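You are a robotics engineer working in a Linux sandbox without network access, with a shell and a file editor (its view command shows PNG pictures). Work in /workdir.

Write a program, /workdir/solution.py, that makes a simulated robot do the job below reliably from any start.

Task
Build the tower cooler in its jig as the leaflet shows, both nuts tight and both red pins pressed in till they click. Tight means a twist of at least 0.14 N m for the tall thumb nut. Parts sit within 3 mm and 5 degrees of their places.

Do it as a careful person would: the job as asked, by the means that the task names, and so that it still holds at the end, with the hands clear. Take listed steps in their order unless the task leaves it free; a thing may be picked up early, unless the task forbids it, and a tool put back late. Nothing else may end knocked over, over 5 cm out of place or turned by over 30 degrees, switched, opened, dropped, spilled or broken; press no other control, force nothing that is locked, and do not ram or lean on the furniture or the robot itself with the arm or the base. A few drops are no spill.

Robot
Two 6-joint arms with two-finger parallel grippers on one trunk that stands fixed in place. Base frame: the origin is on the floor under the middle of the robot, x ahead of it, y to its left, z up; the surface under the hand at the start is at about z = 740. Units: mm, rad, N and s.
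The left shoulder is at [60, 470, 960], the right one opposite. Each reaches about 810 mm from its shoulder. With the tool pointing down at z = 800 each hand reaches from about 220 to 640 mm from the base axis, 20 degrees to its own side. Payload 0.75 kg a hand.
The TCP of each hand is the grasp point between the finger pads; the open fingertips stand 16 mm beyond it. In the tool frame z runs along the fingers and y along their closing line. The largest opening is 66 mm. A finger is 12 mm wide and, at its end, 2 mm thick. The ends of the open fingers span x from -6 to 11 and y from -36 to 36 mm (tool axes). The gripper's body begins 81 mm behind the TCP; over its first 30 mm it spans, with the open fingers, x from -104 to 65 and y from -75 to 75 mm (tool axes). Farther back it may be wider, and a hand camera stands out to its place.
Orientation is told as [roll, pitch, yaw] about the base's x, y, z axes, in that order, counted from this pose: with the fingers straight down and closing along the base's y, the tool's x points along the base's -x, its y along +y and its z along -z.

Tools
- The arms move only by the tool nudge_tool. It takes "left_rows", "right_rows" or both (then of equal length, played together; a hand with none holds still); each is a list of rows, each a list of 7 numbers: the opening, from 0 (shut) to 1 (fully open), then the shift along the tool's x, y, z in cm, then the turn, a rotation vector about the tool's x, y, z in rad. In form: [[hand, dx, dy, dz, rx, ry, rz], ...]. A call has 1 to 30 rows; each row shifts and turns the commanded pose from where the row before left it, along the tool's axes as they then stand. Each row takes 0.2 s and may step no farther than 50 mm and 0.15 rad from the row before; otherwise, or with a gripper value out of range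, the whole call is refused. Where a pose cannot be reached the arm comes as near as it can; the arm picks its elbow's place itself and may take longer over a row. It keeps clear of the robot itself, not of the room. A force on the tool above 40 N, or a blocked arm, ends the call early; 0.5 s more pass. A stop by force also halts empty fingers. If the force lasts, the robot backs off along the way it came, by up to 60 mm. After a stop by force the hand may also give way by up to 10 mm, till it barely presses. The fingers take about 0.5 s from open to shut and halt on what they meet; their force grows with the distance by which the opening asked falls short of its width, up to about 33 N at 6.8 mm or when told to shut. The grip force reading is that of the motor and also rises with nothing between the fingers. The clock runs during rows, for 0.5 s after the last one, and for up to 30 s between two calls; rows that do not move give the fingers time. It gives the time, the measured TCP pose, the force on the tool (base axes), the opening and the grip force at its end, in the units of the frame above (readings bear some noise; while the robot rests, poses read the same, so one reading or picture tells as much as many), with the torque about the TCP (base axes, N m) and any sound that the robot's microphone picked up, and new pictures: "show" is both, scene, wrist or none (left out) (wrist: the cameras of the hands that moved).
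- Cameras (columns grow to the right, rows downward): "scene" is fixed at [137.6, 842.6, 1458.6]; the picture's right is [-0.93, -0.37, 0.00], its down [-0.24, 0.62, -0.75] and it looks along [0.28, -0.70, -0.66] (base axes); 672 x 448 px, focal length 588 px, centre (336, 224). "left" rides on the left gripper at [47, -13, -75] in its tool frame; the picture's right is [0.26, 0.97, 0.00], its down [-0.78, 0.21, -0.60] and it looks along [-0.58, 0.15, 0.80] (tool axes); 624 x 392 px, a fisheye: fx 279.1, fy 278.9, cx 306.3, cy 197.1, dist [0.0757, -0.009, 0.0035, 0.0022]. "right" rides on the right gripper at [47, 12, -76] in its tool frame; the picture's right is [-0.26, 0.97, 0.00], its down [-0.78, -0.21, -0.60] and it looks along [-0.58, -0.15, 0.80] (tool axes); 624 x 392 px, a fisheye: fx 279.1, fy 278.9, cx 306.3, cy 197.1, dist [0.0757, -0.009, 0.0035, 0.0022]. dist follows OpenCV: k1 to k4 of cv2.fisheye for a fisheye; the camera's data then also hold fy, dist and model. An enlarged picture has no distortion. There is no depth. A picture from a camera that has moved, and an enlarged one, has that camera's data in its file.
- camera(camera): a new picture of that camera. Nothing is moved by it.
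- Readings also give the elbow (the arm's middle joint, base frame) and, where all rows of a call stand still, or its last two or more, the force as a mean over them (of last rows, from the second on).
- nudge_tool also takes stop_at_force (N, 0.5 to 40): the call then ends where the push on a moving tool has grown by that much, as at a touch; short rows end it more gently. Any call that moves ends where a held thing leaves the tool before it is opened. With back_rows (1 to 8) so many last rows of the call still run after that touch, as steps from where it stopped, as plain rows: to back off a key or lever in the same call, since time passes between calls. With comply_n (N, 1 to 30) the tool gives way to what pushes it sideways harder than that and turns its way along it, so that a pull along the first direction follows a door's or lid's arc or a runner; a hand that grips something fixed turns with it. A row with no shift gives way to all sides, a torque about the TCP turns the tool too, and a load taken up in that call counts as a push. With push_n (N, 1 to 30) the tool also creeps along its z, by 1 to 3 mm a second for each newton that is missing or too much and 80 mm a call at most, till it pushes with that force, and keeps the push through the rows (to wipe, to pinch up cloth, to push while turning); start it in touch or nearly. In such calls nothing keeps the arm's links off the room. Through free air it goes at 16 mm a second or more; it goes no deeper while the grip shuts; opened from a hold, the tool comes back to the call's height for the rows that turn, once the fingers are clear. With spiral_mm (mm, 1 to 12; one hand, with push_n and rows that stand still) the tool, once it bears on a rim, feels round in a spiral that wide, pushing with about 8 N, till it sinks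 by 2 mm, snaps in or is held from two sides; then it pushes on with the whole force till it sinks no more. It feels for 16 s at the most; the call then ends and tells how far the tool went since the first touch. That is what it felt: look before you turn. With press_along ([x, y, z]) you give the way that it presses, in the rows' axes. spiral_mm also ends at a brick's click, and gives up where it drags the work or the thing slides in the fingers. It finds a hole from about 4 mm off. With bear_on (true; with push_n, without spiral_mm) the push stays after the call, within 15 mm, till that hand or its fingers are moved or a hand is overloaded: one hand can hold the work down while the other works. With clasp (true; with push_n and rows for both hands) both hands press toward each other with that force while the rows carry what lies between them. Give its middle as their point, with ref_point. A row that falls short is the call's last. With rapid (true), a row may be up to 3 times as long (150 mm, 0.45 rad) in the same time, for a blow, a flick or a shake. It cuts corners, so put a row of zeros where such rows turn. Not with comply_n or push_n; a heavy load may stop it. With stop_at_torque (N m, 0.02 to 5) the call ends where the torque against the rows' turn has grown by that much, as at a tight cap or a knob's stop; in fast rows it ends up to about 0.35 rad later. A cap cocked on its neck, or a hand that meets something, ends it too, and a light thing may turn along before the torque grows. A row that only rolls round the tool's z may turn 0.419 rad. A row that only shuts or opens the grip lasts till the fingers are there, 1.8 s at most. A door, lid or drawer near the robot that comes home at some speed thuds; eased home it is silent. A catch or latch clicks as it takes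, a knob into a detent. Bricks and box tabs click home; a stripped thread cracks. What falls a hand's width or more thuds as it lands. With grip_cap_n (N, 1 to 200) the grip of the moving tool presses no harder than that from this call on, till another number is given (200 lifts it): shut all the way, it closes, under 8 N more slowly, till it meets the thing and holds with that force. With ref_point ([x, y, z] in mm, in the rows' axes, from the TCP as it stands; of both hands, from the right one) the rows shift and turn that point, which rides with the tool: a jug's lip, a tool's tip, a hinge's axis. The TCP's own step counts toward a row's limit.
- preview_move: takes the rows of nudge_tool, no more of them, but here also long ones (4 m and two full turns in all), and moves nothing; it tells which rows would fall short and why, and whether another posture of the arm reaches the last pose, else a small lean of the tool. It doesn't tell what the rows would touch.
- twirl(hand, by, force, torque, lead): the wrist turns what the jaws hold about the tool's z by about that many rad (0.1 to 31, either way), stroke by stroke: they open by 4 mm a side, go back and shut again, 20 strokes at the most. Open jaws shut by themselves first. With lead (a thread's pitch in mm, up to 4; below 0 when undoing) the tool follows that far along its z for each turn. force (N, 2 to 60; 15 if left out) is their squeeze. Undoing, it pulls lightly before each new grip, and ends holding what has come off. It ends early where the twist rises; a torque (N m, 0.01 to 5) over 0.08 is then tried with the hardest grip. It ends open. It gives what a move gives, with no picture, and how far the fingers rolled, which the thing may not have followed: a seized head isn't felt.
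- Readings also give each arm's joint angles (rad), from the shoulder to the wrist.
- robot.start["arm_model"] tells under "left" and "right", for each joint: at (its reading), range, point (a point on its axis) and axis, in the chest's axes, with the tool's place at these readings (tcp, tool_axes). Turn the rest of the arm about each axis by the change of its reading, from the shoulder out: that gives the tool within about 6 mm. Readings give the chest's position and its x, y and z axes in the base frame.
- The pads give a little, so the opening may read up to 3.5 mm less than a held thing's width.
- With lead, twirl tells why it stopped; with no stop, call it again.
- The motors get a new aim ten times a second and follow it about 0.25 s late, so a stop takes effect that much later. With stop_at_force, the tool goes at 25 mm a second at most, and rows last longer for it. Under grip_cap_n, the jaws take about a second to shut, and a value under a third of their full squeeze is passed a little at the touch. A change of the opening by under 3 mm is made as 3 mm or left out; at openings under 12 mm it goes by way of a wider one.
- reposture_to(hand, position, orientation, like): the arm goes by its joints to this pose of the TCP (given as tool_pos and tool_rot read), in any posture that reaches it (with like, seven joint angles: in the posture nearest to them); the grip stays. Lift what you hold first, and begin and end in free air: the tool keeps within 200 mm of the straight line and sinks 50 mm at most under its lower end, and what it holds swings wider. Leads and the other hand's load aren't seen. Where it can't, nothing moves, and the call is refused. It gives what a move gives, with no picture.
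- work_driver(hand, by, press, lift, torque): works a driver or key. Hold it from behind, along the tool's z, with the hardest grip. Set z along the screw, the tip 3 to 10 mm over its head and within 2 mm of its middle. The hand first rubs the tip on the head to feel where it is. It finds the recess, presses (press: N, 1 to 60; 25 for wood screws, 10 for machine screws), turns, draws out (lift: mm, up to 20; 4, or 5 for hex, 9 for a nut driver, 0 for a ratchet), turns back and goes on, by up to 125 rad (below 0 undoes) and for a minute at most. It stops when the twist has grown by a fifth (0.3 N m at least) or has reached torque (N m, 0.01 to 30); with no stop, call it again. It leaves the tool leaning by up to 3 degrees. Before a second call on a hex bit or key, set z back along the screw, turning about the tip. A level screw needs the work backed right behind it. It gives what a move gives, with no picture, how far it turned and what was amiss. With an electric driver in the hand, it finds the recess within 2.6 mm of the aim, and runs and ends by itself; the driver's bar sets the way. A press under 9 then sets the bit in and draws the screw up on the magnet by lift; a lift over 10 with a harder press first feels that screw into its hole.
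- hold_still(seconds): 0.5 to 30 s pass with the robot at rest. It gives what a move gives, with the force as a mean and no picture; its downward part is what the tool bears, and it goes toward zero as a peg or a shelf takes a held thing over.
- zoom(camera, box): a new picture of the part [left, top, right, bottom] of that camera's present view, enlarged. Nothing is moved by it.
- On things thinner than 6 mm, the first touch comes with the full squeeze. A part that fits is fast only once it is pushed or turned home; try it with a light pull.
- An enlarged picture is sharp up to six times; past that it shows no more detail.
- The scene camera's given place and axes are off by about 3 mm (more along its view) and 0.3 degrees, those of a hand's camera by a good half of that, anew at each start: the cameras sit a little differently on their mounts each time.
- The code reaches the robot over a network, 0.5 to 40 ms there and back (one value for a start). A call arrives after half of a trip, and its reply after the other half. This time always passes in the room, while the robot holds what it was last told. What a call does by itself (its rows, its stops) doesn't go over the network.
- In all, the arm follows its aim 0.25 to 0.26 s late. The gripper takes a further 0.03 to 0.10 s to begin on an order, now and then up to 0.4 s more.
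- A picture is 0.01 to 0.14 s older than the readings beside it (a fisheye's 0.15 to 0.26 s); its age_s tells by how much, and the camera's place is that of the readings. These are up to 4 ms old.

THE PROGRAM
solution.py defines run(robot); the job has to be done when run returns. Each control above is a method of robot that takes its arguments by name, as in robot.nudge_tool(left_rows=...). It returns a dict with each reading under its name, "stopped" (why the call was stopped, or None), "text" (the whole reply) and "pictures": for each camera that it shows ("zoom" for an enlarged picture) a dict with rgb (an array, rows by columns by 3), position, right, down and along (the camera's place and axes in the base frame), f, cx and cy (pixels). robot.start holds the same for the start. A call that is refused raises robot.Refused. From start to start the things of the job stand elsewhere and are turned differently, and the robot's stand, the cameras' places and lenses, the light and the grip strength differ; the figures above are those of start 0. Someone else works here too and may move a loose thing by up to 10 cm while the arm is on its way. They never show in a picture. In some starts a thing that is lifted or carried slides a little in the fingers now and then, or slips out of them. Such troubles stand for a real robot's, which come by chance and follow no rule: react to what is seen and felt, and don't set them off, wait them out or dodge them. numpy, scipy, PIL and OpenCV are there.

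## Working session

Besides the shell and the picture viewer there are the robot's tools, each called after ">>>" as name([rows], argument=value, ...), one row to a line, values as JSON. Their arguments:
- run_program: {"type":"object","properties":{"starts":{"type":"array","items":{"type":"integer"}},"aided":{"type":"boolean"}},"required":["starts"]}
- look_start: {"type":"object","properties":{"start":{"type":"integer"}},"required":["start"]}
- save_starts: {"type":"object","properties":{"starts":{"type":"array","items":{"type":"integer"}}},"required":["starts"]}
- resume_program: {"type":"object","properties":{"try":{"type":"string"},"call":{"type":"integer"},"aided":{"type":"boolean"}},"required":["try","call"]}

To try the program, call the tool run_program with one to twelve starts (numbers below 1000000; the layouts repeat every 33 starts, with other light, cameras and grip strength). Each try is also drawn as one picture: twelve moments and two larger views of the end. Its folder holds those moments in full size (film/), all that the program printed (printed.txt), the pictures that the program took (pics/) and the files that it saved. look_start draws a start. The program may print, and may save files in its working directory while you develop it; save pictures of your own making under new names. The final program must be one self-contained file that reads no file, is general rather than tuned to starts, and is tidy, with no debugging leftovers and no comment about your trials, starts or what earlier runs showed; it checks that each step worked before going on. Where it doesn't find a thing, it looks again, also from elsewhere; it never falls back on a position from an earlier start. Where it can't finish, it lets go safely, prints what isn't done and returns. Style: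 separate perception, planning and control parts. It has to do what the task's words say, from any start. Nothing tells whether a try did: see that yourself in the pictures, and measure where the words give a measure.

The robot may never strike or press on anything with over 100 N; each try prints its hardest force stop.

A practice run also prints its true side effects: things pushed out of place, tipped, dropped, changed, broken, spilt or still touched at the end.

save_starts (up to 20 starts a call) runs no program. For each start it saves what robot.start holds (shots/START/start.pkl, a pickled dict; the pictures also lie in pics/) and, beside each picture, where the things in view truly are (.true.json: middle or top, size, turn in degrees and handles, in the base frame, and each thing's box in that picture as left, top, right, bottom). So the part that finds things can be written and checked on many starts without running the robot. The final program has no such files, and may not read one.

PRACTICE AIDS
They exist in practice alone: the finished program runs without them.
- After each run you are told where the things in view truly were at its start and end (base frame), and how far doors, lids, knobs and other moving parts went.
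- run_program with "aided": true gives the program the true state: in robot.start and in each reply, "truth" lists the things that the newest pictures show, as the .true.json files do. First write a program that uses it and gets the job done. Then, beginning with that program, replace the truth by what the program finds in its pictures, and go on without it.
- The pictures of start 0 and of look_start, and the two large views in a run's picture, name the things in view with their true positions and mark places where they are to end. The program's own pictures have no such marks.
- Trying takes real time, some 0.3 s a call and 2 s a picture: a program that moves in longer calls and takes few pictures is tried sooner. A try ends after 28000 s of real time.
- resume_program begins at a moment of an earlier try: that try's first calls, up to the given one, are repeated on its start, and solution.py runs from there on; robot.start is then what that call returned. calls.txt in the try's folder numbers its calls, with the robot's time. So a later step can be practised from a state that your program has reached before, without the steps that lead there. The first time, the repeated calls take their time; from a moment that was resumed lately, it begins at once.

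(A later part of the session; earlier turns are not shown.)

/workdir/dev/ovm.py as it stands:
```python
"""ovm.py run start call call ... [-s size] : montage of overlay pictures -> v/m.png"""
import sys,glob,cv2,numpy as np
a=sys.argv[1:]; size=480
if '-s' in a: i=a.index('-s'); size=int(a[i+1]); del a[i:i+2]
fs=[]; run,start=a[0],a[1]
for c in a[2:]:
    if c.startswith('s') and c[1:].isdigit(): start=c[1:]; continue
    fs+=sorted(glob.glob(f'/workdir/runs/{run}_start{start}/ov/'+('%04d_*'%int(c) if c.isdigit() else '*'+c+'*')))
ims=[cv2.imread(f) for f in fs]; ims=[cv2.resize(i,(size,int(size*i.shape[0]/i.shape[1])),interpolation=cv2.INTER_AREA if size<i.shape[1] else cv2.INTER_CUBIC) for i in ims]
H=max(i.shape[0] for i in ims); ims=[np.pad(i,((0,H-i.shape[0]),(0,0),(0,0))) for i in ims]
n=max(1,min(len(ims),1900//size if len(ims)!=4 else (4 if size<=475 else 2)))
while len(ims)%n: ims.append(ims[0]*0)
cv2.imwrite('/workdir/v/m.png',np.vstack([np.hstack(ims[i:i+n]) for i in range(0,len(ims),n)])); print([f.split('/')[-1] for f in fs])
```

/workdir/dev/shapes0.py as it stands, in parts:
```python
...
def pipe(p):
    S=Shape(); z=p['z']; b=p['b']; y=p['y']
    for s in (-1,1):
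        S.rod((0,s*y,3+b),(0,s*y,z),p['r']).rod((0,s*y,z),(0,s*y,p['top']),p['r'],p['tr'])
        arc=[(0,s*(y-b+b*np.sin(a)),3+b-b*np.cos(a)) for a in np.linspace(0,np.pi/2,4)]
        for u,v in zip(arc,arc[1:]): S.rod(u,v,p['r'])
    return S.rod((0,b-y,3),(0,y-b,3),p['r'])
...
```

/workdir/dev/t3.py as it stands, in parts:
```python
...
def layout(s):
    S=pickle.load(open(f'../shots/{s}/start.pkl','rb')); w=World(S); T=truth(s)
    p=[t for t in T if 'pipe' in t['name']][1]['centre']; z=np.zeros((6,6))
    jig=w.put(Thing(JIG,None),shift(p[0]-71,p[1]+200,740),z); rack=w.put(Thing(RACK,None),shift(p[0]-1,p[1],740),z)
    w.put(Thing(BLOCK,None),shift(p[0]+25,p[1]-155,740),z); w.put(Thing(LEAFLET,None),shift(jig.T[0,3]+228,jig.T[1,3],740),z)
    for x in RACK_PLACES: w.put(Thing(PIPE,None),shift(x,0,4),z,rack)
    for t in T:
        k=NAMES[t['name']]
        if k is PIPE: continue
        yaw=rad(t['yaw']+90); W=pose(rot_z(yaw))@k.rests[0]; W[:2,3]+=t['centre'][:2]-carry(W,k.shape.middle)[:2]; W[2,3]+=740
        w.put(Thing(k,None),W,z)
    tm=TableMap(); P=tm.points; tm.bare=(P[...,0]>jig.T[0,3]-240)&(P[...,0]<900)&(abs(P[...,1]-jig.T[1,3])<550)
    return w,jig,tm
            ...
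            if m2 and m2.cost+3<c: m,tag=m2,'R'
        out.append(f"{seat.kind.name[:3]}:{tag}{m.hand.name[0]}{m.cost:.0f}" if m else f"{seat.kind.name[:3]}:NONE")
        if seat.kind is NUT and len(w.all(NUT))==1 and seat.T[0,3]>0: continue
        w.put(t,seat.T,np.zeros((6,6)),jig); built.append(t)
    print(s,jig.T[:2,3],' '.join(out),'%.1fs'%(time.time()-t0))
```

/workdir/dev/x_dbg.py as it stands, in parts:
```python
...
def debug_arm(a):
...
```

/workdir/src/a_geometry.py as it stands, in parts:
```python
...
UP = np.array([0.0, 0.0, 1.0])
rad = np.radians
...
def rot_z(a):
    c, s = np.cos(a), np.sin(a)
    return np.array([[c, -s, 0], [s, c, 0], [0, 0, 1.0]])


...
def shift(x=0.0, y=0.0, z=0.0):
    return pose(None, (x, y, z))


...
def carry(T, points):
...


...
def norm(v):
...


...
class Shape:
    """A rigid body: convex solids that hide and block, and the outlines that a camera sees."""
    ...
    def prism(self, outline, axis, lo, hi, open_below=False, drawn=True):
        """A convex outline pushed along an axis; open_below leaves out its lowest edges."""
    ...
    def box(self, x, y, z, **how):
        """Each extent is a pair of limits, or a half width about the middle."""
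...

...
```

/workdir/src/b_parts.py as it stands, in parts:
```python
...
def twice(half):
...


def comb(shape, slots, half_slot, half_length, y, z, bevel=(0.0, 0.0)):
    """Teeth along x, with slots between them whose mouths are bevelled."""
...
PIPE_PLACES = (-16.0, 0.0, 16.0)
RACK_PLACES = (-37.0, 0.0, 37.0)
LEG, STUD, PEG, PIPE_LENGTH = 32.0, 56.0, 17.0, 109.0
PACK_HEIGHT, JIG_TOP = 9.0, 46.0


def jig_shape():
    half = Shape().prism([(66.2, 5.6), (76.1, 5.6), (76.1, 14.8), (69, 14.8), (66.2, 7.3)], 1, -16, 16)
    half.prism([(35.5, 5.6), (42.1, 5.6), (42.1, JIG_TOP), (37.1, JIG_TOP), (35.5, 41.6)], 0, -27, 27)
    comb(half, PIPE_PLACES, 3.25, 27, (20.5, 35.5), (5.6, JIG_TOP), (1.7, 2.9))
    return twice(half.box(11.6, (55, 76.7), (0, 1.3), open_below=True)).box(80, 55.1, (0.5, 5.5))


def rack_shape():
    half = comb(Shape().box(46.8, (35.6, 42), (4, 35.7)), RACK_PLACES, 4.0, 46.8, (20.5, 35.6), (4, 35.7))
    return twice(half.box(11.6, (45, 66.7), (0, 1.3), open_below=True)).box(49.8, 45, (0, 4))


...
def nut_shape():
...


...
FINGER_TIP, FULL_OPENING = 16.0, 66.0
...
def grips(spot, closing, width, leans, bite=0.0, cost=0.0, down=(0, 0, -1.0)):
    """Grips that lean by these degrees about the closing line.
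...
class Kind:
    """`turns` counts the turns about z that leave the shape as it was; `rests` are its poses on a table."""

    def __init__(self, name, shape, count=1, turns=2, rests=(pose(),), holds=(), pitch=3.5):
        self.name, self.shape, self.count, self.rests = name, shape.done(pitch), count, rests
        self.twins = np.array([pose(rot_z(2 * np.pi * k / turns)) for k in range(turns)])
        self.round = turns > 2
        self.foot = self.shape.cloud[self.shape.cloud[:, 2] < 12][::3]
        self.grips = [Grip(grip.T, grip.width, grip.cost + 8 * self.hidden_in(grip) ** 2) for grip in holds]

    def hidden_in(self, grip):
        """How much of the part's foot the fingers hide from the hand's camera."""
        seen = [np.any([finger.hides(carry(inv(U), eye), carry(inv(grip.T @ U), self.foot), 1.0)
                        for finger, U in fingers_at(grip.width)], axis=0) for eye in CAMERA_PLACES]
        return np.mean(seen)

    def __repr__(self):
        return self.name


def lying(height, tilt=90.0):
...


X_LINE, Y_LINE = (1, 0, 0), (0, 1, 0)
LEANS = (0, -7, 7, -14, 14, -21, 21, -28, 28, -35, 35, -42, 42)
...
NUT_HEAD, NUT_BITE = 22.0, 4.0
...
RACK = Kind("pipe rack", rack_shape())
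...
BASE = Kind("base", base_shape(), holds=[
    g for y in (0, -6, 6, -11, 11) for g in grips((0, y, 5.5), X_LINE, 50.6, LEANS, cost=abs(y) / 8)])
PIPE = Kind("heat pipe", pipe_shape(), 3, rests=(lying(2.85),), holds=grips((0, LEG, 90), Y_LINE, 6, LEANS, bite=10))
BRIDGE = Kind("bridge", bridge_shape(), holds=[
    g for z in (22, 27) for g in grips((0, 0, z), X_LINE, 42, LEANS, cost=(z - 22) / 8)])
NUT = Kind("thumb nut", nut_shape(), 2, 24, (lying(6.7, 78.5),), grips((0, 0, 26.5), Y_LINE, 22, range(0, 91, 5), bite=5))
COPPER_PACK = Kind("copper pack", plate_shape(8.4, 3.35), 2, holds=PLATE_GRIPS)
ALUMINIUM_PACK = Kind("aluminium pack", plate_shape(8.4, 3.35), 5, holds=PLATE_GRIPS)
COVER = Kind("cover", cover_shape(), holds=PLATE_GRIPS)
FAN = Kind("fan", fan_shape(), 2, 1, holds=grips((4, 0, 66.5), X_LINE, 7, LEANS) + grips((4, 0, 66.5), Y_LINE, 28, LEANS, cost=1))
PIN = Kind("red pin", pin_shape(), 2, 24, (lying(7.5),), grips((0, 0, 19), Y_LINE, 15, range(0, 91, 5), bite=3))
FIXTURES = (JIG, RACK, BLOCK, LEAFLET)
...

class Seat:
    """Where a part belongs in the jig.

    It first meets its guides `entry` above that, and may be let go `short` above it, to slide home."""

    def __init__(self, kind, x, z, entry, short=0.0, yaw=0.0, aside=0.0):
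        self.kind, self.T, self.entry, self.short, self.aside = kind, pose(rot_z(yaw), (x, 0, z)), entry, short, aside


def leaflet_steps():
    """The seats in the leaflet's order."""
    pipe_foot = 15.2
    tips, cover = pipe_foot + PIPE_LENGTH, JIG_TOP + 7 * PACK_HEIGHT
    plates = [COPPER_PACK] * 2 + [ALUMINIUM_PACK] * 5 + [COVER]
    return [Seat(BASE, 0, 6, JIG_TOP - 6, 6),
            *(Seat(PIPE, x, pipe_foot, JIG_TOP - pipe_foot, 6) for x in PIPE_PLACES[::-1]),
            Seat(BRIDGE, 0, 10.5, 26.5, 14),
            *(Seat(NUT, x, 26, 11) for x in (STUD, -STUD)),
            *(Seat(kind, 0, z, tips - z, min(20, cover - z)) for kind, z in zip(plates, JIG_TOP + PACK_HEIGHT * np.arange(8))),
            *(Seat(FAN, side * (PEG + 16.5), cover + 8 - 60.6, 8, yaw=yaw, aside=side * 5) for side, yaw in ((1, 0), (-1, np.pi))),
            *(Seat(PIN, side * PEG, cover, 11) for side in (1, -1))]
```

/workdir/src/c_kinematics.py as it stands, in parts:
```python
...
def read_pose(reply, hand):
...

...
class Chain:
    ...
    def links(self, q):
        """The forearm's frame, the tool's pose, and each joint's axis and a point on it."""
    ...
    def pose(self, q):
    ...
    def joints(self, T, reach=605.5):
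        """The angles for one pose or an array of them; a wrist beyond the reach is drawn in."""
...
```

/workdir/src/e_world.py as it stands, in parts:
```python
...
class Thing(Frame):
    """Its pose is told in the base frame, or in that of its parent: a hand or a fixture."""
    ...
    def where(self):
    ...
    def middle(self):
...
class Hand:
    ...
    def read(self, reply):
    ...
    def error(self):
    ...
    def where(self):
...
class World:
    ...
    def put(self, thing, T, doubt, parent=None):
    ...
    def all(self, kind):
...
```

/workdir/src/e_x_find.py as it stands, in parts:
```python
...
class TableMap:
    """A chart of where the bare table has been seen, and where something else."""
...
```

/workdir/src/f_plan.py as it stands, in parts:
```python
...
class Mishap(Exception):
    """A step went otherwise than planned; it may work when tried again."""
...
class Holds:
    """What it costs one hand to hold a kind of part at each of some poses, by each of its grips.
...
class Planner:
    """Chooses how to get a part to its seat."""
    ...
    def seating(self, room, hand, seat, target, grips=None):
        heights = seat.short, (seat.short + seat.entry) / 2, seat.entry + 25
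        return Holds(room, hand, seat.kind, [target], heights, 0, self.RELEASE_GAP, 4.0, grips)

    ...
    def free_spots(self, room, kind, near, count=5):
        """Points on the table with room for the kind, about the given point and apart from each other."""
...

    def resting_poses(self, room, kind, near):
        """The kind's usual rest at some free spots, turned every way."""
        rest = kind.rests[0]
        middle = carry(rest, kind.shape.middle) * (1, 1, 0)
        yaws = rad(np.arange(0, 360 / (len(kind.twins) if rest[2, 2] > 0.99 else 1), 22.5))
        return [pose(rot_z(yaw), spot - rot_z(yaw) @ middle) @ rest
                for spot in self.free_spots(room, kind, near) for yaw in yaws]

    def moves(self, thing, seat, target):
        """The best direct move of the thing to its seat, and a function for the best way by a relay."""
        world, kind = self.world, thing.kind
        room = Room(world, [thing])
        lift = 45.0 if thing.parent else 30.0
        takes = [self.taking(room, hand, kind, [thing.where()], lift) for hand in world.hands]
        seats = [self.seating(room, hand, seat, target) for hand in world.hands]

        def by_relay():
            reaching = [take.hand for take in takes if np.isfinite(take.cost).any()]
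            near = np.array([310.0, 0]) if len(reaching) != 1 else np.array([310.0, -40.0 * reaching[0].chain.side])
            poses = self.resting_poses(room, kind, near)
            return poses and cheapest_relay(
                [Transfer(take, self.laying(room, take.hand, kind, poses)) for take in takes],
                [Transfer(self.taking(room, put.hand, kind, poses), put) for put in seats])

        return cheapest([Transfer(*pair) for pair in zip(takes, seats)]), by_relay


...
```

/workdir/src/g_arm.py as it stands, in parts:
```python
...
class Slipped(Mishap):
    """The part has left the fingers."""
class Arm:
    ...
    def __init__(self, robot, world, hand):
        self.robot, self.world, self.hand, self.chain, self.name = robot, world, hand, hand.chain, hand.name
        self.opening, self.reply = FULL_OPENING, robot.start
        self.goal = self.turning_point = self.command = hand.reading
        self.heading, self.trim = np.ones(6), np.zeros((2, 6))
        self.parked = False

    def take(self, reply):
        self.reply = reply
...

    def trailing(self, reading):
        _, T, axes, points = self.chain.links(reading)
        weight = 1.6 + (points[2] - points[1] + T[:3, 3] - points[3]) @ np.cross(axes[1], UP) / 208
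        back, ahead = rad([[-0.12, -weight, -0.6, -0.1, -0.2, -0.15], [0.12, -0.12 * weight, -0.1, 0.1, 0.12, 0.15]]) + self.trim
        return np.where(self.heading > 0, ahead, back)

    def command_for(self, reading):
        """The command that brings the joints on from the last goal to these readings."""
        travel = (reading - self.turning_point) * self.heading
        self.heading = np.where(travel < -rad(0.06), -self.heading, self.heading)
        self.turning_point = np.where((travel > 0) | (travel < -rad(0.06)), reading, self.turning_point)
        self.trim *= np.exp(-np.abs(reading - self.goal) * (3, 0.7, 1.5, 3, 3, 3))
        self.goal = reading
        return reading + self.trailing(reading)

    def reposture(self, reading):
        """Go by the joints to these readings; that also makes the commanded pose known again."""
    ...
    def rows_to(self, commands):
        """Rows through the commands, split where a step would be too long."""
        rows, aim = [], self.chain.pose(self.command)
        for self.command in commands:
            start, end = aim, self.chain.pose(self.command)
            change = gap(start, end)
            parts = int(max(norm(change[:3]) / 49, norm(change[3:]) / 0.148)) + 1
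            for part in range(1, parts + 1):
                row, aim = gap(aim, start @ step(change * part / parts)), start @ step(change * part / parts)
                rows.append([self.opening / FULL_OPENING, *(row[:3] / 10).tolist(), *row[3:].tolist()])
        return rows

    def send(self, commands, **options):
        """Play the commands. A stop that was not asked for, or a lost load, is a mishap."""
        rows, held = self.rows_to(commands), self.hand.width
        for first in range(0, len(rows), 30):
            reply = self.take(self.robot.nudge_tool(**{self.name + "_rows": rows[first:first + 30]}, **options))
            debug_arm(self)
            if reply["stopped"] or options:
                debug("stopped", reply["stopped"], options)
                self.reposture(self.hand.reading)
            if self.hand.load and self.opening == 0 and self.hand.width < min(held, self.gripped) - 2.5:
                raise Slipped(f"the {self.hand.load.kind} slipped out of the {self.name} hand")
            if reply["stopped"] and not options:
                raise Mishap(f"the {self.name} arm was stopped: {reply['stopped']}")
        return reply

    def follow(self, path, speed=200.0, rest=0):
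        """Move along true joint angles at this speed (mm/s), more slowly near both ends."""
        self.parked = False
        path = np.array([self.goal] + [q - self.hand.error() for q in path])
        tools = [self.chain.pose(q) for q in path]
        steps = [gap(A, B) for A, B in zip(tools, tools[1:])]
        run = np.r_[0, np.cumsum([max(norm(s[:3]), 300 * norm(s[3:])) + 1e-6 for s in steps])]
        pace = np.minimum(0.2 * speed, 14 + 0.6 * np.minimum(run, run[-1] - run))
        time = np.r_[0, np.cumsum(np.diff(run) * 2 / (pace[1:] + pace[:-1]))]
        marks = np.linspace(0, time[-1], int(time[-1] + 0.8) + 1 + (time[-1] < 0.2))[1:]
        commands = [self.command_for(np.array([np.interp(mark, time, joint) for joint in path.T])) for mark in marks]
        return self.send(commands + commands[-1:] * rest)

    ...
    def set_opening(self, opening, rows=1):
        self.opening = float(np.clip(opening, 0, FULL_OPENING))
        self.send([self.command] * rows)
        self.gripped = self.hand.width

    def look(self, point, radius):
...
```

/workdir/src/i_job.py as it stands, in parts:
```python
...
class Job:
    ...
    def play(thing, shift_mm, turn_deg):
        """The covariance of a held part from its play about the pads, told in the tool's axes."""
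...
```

```bash
cd /workdir; dev/lg 014 7 | grep -v "jig fit" | cut -c1-150 | head -34; python3 dev/ovm.py 014 7 peek -s 380
```

```text
[279 0] RESUMED 13
[281 400] stroke 2.5 16.43380170292647
[281 400] stroke left 19 8.999999999999984
[284 409] nut rel 0.56 [ 0.4 -0.3 5.1 0.5 0.4 0.5]
[286 410] eased [ 0.05 -1.39 1.1 ] 0.2
[287 410] eased [-0.14 -0.04 -0.46] 0.4
[288 411] eased [ 0.19 -0.13 -1.6 ] 0.7
[289 412] eased [ 1.28 -0.95 2.19] 2.0
[290 413] eased [-0.62 1.17 -6.63] 0.0
[291 416] turned 18 0.2 12 3.7 None [-0.2 4.5 14.9 -0.5 0.8 89.7] [ 7.2 -6.6 0.6] [ 0.07 0.04 -0. ] 18.5 3.1
[292 421] turned 18 0.2 14 4.3 None [ 0. 3.6 13.3 -0.5 0.8 89.5] [ 5.5 -6.8 1.6] [ 0.05 0.12 -0.02] 18.5 5.4
[293 425] turned 18 0.2 14 4.1 None [ 1. 2.4 11.2 -0.6 0.7 90.2] [ 3.9 -3.1 -0.4] [ 0.11 0.07 -0.06] 18.9 4.0
[294 429] turned 18 0.2 14 4.4 None [ 0.2 5. 15.2 -0.7 0.9 90.1] [-2. 3.4 0.2] [-0.04 -0.07 -0. ] 18.2 4.3
[295 434] turned 18 0.2 14 4.3 None [ 0.5 4. 13.2 -0.5 0.9 89.7] [ 3.6 -4. -0.1] [ 0.1 0.05 -0.04] 18.9 3.8
[296 438] turned 18 0.2 14 4.0 None [ 0.3 4. 12.9 -0.7 0.9 90.1] [ 4.3 -4. -1.7] [0.08 0.11 0. ] 18.9 3.2
[297 442] turned 18 0.2 14 4.1 None [-0.1 4.1 14.6 -0.3 0.8 90.1] [-1.2 1.9 1. ] [ 0. -0.08 -0.05] 18.5 2.9
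[298 446] turned 18 0.2 14 4.3 None [ 1.3 2.3 10.1 -0.4 0.9 90.1] [ 1.8 0.9 -2.1] [ 0.03 0.16 -0.01] 18.9 3.8
[300 450] turned 18 0.2 14 3.8 None [-0.2 5.3 17.4 -0.7 0.9 89.7] [ 8.1 -7.5 0. ] [ 0.03 0.1 -0.03] 18.9 3.4
[301 454] turned 18 0.2 14 4.1 None [-0.4 4.9 15.9 -0.4 0.9 90.1] [ 7.9 -7. 2.3] [-0.17 0.05 -0.02] 18.9 3.4
[302 458] turned 18 0.2 14 4.1 None [-0.1 5.2 17.5 -0.4 1. 89.9] [ 7.1 -7.6 2. ] [ 0.15 0.06 -0.01] 18.5 1.9
[303 462] turned 18 0.2 14 4.0 None [ 0. 2.6 9.8 -0.4 0.4 89.6] [ 4.2 -2.9 3.6] [ 0.11 0.14 -0.03] 20.6 15.1
[304 466] turned 18 0.2 14 3.7 None [-0.2 2.2 8.3 -0.2 0.4 90. ] [ 3.2 -3.7 5.3] [ 0.05 0.1 -0.01] 20.6 14.4
[305 470] turned 18 0.2 14 3.9 None [ 0. 1. 6. -0.3 0.3 90.3] [-0.4 0.8 -0.1] [ 0.06 0.13 -0.05] 20.6 17.0
[306 474] turned 18 0.2 14 4.1 None [ 0.2 3.5 13.3 -0.3 0.7 89.9] [ 5.6 -6.2 3.4] [ 0.02 0.13 -0.04] 19.9 9.9
[307 478] turned 18 0.2 14 4.1 None [-0.1 2.7 9.3 -0.3 0.5 89.9] [ 4.1 -2.7 6.4] [ 0.08 0.12 -0.02] 20.6 15.3
[309 482] turned 18 0.2 14 4.2 None [ 0.2 3.1 9.7 -0.4 0.7 90.3] [-2. 1.1 0.3] [-0.03 0.04 -0.04] 20.6 15.6
[310 486] turned 18 0.2 14 4.1 None [-0.4 3.1 11.9 -0.3 0.5 89.6] [ 5.7 -4.6 6.1] [ 0.05 0.16 -0.06] 20.6 15.4
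[311 490] turned 18 0.2 14 4.1 None [ 0.3 3.3 10.2 -0.3 0.9 89.8] [-5.5 7.2 0.3] [-0.13 -0.15 -0.02] 20.6 17.0
[312 494] turned 18 0.2 14 4.2 None [ 0.4 2.9 10.3 -0.4 0.6 90. ] [ 2. -2.5 0.2] [ 0.1 0.09 -0.05] 20.6 14.7
[313 499] turned 18 0.2 14 4.6 None [-0.5 5.3 17.2 -0.4 0.9 90.1] [ 7.7 -7. 1.3] [ 0.05 0.09 -0.02] 18.5 5.7
[314 503] turned 18 0.2 14 4.1 None [ 1.4 3.5 10.6 -0.4 1.1 89.7] [-0.7 2. -1.5] [ 0.08 0.1 -0.04] 19.9 9.8
[315 507] turned 18 0.2 14 4.1 None [ 0.8 3.1 10.8 -0.5 0.8 90.1] [ 4.1 -3.7 -1.5] [ 0.14 0.1 -0.07] 19.9 13.8
[316 511] turned 18 0.2 14 4.1 None [-0.1 3.4 9.4 -0.3 0.9 90. ] [-2.8 4.5 0.7] [ 0.05 0.02 -0.05] 20.6 17.9
[318 516] turned 18 0.2 14 4.5 None [ 0.1 5.2 15.1 -0.5 0.9 90. ] [ 2.4 -2.1 1.7] [ 0.06 0.08 -0.02] 19.9 12.2
['0285_peek.jpg', '0299_peek.jpg', '0308_peek.jpg', '0317_peek.jpg', '0322_peek.jpg']
```

View /workdir/v/m.png

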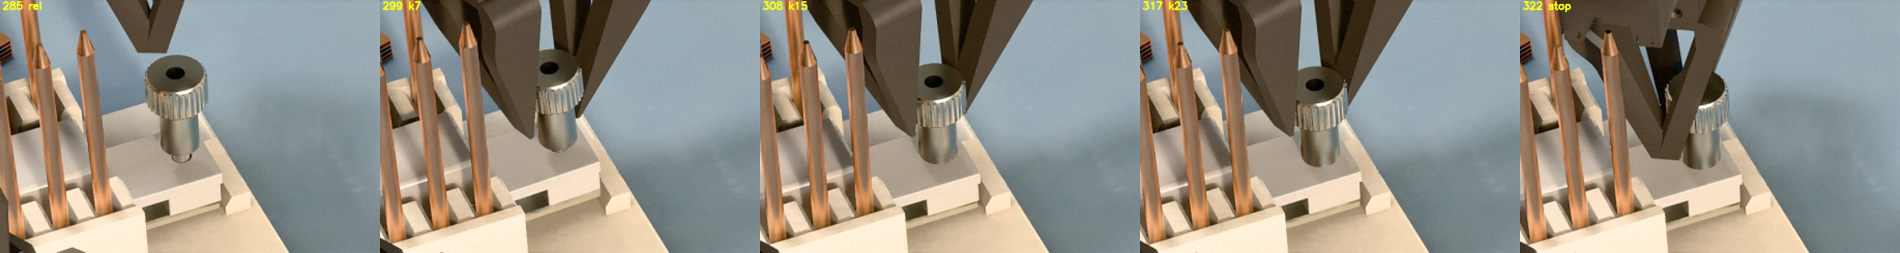

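```bash
cd /workdir/dev; cat > t10.py <<'EOF'
from t3 import *
for s in range(20):
    w,jig,tm=layout(s); pl=Planner(w,tm); out=[]
    for t in w.things:
        if t.kind in FIXTURES or t.kind is PIPE: continue
        ok=[np.isfinite(Holds(None,h,t.kind,[t.T],(0,30),55,5,2.).cost).any() for h in w.hands]
        if not any(ok):
            h=min(w.hands,key=lambda h:norm(h.chain.shoulder-t.middle())); d=(t.middle()-h.chain.shoulder)[:2]
            a=np.degrees(np.arctan2(t.T[1,1],t.T[0,1])-np.arctan2(d[1],d[0])); a=(a+90)%180-90
            out.append(f'{t.kind.name[:6]} {h.name[0]} {t.middle()[:2].round()} d={norm(d):.0f} a={a:.0f}')
    print(s,jig.T[:2,3],out)
EOF
python3 t10.py
```

```text
0 [460.  50.] ['alumin l [712. 322.] d=669 a=-64']
1 [ 460. -100.] ['alumin r [ 617. -100.] d=669 a=65']
2 [460. -50.] []
3 [410. 100.] []
4 [ 460. -100.] []
5 [460.   0.] ['alumin r [614. -21.] d=713 a=-81']
6 [460.   0.] []
7 [410.   0.] []
8 [ 510. -150.] ['copper r [ 677. -117.] d=711 a=63']
9 [410. -50.] []
10 [460.   0.] []
11 [460. -50.] ['alumin l [584.  57.] d=667 a=73']
12 [410.   0.] ['cover l [687. 275.] d=657 a=-58']
13 [460.   0.] ['bridge r [ 693. -408.] d=636 a=-83']
14 [ 460. -100.] []
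15 [460. -50.] []
16 [510.   0.] []
17 [460. 150.] []
18 [460.  50.] []
19 [410.   0.] []
```

```bash
cd /workdir; python3 - <<'EOF'
p='src/b_parts.py'; s=open(p).read()
s=s.replace("PACK_HEIGHT, JIG_TOP = 9.0, 46.0","PACK_HEIGHT, JIG_FLOOR, JIG_TOP = 9.0, 6.3, 46.7")
i=s.index('def jig_shape'); j=s.index('def rack_shape')
s=s[:i]+'''def jig_shape():
    half = Shape().prism([(66.2, JIG_FLOOR), (76.1, JIG_FLOOR), (76.1, 15.5), (69, 15.5), (66.2, 8)], 1, -16, 16)
    half.prism([(35.5, JIG_FLOOR), (42.1, JIG_FLOOR), (42.1, JIG_TOP), (37.1, JIG_TOP), (35.5, 42.3)], 0, -27, 27)
    comb(half, PIPE_PLACES, 3.25, 27, (20.5, 35.5), (JIG_FLOOR, JIG_TOP), (1.7, 2.9))
    return twice(half.box(11.6, (55, 76.7), (0, 2), open_below=True)).box(80, 55.1, (1.2, JIG_FLOOR - 0.1))


'''+s[j:]
s=s.replace('''"""`turns` counts the turns about z that leave the shape as it was; `rests` are its poses on a table."""''','''"""`turns` counts the turns about z that leave the shape as it was; `rests` are its poses on a table, the usual one first."""''')
s=s.replace("holds=grips((0, LEG, 90), Y_LINE, 6, LEANS, bite=10))","holds=grips((0, LEG, 90), Y_LINE, 6, (*LEANS, -49, 49), bite=10))")
s=s.replace('''NUT = Kind("thumb nut", nut_shape(), 2, 24, (lying(6.7, 78.5),), grips((0, 0, 26.5), Y_LINE, 22, range(0, 91, 5), bite=5))''',
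'''NUT = Kind("thumb nut", nut_shape(), 2, 24, (lying(8.85, 84), pose()), holds=(
    grips((0, 0, 26.5), Y_LINE, NUT_HEAD, range(0, 91, 5), bite=5) + grips((0, 0, 30), Y_LINE, NUT_HEAD, range(10, 35, 3), 3.5, 1.0)))''')
i=s.index('class Seat')
s=s[:i]+'''class Seat:
    """Where a part comes to rest in the jig by its own weight.

    It first meets its guides `entry` above that, and may be let go `short` above it, to slide home.
    A nut or pin then has `travel` to go."""

    def __init__(self, kind, x, z, entry, short=0.0, travel=0.0, yaw=0.0, aside=0.0):
        self.kind, self.entry, self.short, self.aside = kind, entry, short, aside
        self.home = pose(rot_z(yaw), (x, 0, z))
        self.T = shift(z=travel) @ self.home


def leaflet_steps():
    """The seats in the leaflet's order."""
    base, pipes, bridge, packs = 7.4, 16.6, 12.0, 47.5
    tips, cover = pipes + PIPE_LENGTH, packs + 7 * PACK_HEIGHT
    plates = [COPPER_PACK] * 2 + [ALUMINIUM_PACK] * 5 + [COVER]
    return [Seat(BASE, 0, base, JIG_TOP - base, 6),
            *(Seat(PIPE, x, pipes, JIG_TOP - pipes, 6) for x in PIPE_PLACES[::-1]),
            Seat(BRIDGE, 0, bridge, 26.5, 14),
            *(Seat(NUT, x, bridge + 15.5, 5.5, travel=5.5) for x in (STUD, -STUD)),
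            *(Seat(kind, 0, z, tips - z, min(20, cover - z)) for kind, z in zip(plates, packs + PACK_HEIGHT * np.arange(8))),
            *(Seat(FAN, side * (PEG + 16.5), cover + 8 - 60.6, 8, yaw=yaw, aside=side * 5) for side, yaw in ((1, 0), (-1, np.pi))),
            *(Seat(PIN, side * PEG, cover, 7, travel=4) for side in (1, -1))]
'''
open(p,'w').write(s)

p='src/g_arm.py'; s=open(p).read()
i=s.index('    def trailing'); j=s.index('    def command_for')
s=s[:i]+'''    def band(self, reading):
        """How far the command has to lead each joint to move it back, and to move it ahead."""
        _, T, axes, points = self.chain.links(reading)
        weight = 1.6 + (points[2] - points[1] + T[:3, 3] - points[3]) @ np.cross(axes[1], UP) / 208
        return rad([[-0.12, -weight, -0.6, -0.1, -0.2, -0.15], [0.12, -0.12 * weight, -0.1, 0.1, 0.12, 0.15]]) + self.trim

    def trailing(self, reading):
        back, ahead = self.band(reading)
        return np.where(self.heading > 0, ahead, back)

'''+s[j:]
s=s.replace('''            parts = int(max(norm(change[:3]) / 49, norm(change[3:]) / 0.148)) + 1
''','''            longest = 0.148 if np.abs(change[:5]).max() > 1e-9 else 0.4
            parts = int(max(norm(change[:3]) / 49, norm(change[3:]) / longest)) + 1
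''')
i=s.index('    def send'); j=s.index('    def follow')
s=s[:i]+'''    def play(self, rows, **options):
        """Play the rows. A stop that was not asked for, or a lost load, is a mishap."""
        load = self.hand.load if self.opening == 0 and self.gripped else None
        for first in range(0, len(rows), 30):
            reply = self.take(self.robot.nudge_tool(**{self.name + "_rows": rows[first:first + 30]}, **options))
            debug_arm(self)
            if reply["stopped"] or options:
                self.trim[:] = 0
                self.reposture(self.hand.reading)
            if load and (self.hand.width < self.gripped - 2.5 or "left the tool" in (reply["stopped"] or "")):
                raise Slipped(f"the {load.kind} slipped out of the {self.name} hand")
            if reply["stopped"] and not options:
                raise Mishap(f"the {self.name} arm was stopped: {reply['stopped']}")
        return reply

    def send(self, commands, **options):
        return self.play(self.rows_to(commands), **options)

'''+s[j:]
s=s.replace('''        self.opening = float(np.clip(opening, 0, FULL_OPENING))
        self.send([self.command] * rows)
        self.gripped = self.hand.width
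''','''        self.opening, self.gripped = float(np.clip(opening, 0, FULL_OPENING)), None
        self.send([self.command] * rows)
        self.gripped = self.hand.width

    def wring(self, T, span, wide, narrow, strokes=1, pace=0.3):
        """Shut to `narrow` on what stands at T and roll through the span, stroke by stroke; gives the last twist.

        The other joints are told the middle of their friction, so that the shaking does not move them."""
        roll = np.array([0, 0, 0, 0, 0, self.chain.side * span])
        start = self.chain.joints(T) - self.hand.error() - roll / 2
        self.opening, self.trim = wide, np.zeros((2, 6))
        rows = self.rows_to([self.command, np.r_[self.command[:5], start[5]]])
        if norm(T[:3, 3] - self.hand.where()[:3, 3]) > 2.5:
            self.goal = self.turning_point = self.hand.reading
            rows += self.rows_to([self.command_for(start)] * 3)
        poised, parts = start + self.band(start).mean(0), int(span / pace) + 1
        for stroke in range(strokes):
            self.opening = wide
            rows += self.rows_to([self.command, poised, poised] if stroke else [poised])
            self.opening = narrow
            rows += self.rows_to([poised + roll * part / parts for part in (*range(parts + 1), parts)])
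        self.goal = self.turning_point = start + roll
        self.play(rows)
        return -float(np.array(self.reply[self.name + "_torque"]) @ read_pose(self.reply, self.name)[:3, 2])
''')
s=s.replace("        self.parked = False\n\n    def take","        self.parked, self.gripped = False, None\n\n    def take")
open(p,'w').write(s)

p='src/f_plan.py'; s=open(p).read()
i=s.index('    def resting_poses'); j=s.index('    def moves')
s=s[:i]+'''    def resting_poses(self, room, thing, near):
        """Where the thing could wait: a pipe in the rack, other parts at free spots, turned every way."""
        kind, poses = thing.kind, []
        if kind is PIPE:
            slots = [self.world.all(RACK)[0].T @ shift(x, 0, 4.5) for x in RACK_PLACES]
            return [W for W in slots if all(norm(pipe.where()[:3, 3] - W[:3, 3]) > 15 for pipe in self.world.all(PIPE))]
        for spot, rest in itertools.product(self.free_spots(room, kind, near), kind.rests[:2 if kind is NUT else 1]):
            middle = carry(rest, kind.shape.middle) * (1, 1, 0)
            yaws = rad(np.arange(0, 360 / (len(kind.twins) if rest[2, 2] > 0.99 else 1), 22.5))
            poses += [pose(rot_z(yaw), spot - rot_z(yaw) @ middle) @ rest for yaw in yaws]
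        return poses

'''+s[j:]
s=s.replace("poses = self.resting_poses(room, kind, near)","poses = self.resting_poses(room, thing, near)")
s=s.replace("heights = seat.short, (seat.short + seat.entry) / 2, seat.entry + 25","heights = seat.short, (seat.short + seat.entry) / 2, seat.entry + 25")
open(p,'w').write(s)
EOF
cd dev; sed -i 's/        w.put(t,seat.T,np.zeros((6,6)),jig); built.append(t)/        w.put(t,seat.home,np.zeros((6,6)),jig); built.append(t)/' t3.py
python3 - <<'EOF'
s=open('t3.py').read()
s=s.replace("    tm=TableMap();","    for dx in (0,40): w.put(Thing(PIN,None),shift(300+dx,p[1]-120,740)@pose(rot_z(1+dx))@PIN.rests[0],z)\n    tm=TableMap();")
s=s.replace("""f"{seat.kind.name[:3]}:{tag}{m.hand.name[0]}{m.cost:.0f}" if m""","""f"{seat.kind.name[:3]}:{tag}{m.hand.name[0]}{m.cost:.0f}"+('u' if tag and seat.kind is NUT and m.target[2,2]>.9 else '') if m""")
open('t3.py','w').write(s)
EOF
python3 t3.py $(seq 0 19)
```

```text
0 [460.  50.] bas:r4 hea:r3 hea:r2 hea:r2 bri:r2 thu:Rr4 thu:Rr3 cop:l0 cop:l0 alu:l0 alu:l0 alu:l0 alu:l0 alu:NONE cov:l1 fan:r4 fan:r4 red:r6 red:r9 5.5s
1 [ 460. -100.] bas:r0 hea:r0 hea:r0 hea:r0 bri:r0 thu:r4 thu:r4 cop:r1 cop:l6 alu:l5 alu:l5 alu:l6 alu:NONE alu:NONE cov:l6 fan:r0 fan:r3 red:r6 red:Rr5 4.8s
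2 [460. -50.] bas:r1 hea:r0 hea:r0 hea:r0 bri:r0 thu:r5 thu:r4 cop:r1 cop:l3 alu:r0 alu:l2 alu:l3 alu:l3 alu:r7 cov:l3 fan:r1 fan:r8 red:r7 red:Rr5 3.9s
3 [410. 100.] bas:r4 hea:r5 hea:r4 hea:r4 bri:l2 thu:l8 thu:r5 cop:l0 cop:l0 alu:l0 alu:l0 alu:l0 alu:l0 alu:l0 cov:NONE fan:l0 fan:r2 red:r7 red:r8 0.8s
4 [ 460. -100.] bas:r0 hea:r0 hea:r0 hea:r0 bri:r0 thu:r3 thu:r3 cop:r1 cop:Rl0 alu:r0 alu:l5 alu:l5 alu:l5 alu:r5 cov:l6 fan:r0 fan:r1 red:r6 red:Rr5 4.8s
5 [460.   0.] bas:r2 hea:r1 hea:r1 hea:r0 bri:r2 thu:r7 thu:r5 cop:l1 cop:l1 alu:l1 alu:l1 alu:r1 alu:l2 alu:NONE cov:l2 fan:r2 fan:r1 red:r7 red:Rr5 5.3s
6 [460.   0.] bas:l2 hea:r1 hea:r1 hea:r0 bri:r1 thu:r9 thu:r6 cop:l1 cop:l1 alu:l1 alu:l1 alu:l1 alu:l1 alu:l1 cov:NONE fan:r2 fan:r0 red:r7 red:Rr5 5.4s
7 [410.   0.] bas:r1 hea:r0 hea:r0 hea:r0 bri:r0 thu:r6 thu:r5 cop:l0 cop:l0 alu:l0 alu:l0 alu:l0 alu:l0 alu:l0 cov:l1 fan:r1 fan:r1 red:r7 red:Rr5 5.0s
8 [ 510. -150.] bas:r1 hea:r0 hea:r0 hea:r0 bri:r0 thu:Rr4 thu:Rr4 cop:r0 cop:NONE alu:r3 alu:Rl0 alu:Rl1 alu:Rl1 alu:Rl4 cov:Rl6 fan:r0 fan:r0 red:r6 red:Rr5 6.6s
9 [410. -50.] bas:r0 hea:r0 hea:r0 hea:r0 bri:r0 thu:Rr3 thu:Rl3 cop:l1 cop:l2 alu:l1 alu:l1 alu:l1 alu:l1 alu:l1 cov:l2 fan:r0 fan:r1 red:r6 red:Rr5 6.5s
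10 [460.   0.] bas:r2 hea:r1 hea:r1 hea:r0 bri:r1 thu:r7 thu:r4 cop:l1 cop:l1 alu:l1 alu:l1 alu:l1 alu:l1 alu:r3 cov:l2 fan:r2 fan:r1 red:r7 red:Rr5 5.6s
11 [460. -50.] bas:r1 hea:r0 hea:r0 hea:r0 bri:r0 thu:r4 thu:r3 cop:r0 cop:l3 alu:l2 alu:l2 alu:l3 alu:l3 alu:NONE cov:l3 fan:r1 fan:Rr2 red:r7 red:Rr5 4.8s
12 [410.   0.] bas:r1 hea:r0 hea:r0 hea:r0 bri:r0 thu:r9 thu:Rr3 cop:l0 cop:l1 alu:l0 alu:l0 alu:l0 alu:r0 alu:l1 cov:NONE fan:r1 fan:r0 red:r7 red:Rr5 7.7s
13 [460.   0.] bas:r2 hea:r1 hea:r1 hea:r0 bri:NONE thu:r7 thu:r4 cop:r1 cop:l1 alu:l1 alu:l1 alu:l1 alu:l1 alu:r2 cov:l2 fan:r2 fan:r0 red:r7 red:Rr5 7.6s
14 [ 460. -100.] bas:r0 hea:r0 hea:r0 hea:r0 bri:r0 thu:r6 thu:r6 cop:r0 cop:l5 alu:r0 alu:r3 alu:l5 alu:l5 alu:r5 cov:l6 fan:r0 fan:r0 red:r6 red:Rr5 4.3s
15 [460. -50.] bas:r1 hea:r0 hea:r0 hea:r0 bri:r0 thu:r4 thu:r3 cop:l2 cop:l3 alu:l2 alu:l3 alu:l3 alu:l3 alu:NONE cov:l3 fan:r1 fan:r0 red:r7 red:Rr5 5.1s
16 [510.   0.] bas:r4 hea:r2 hea:r2 hea:r1 bri:l3 thu:r8 thu:r3 cop:l3 cop:l3 alu:l3 alu:l3 alu:r3 alu:l3 alu:l4 cov:l3 fan:r5 fan:r2 red:r6 red:Rr6 7.5s
17 [460. 150.] bas:NONE hea:l3 hea:l6 hea:Rr4 bri:l0 thu:Rr3 thu:r6 cop:l0 cop:l0 alu:l0 alu:l0 alu:l0 alu:l4 alu:NONE cov:l0 fan:l6 fan:Rr0 red:l8 red:Rr4 4.2s
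18 [460.  50.] bas:r4 hea:r3 hea:r2 hea:r2 bri:r5 thu:Rr9 thu:Rr8 cop:l0 cop:l1 alu:l0 alu:l0 alu:l0 alu:l0 alu:l1 cov:l1 fan:r5 fan:r2 red:r6 red:r9 4.1s
19 [410.   0.] bas:r1 hea:r0 hea:r0 hea:r0 bri:r0 thu:r4 thu:r4 cop:l0 cop:l0 alu:l0 alu:l0 alu:l0 alu:l0 alu:l2 cov:l1 fan:r1 fan:r1 red:r7 red:Rr5 7.4s
```

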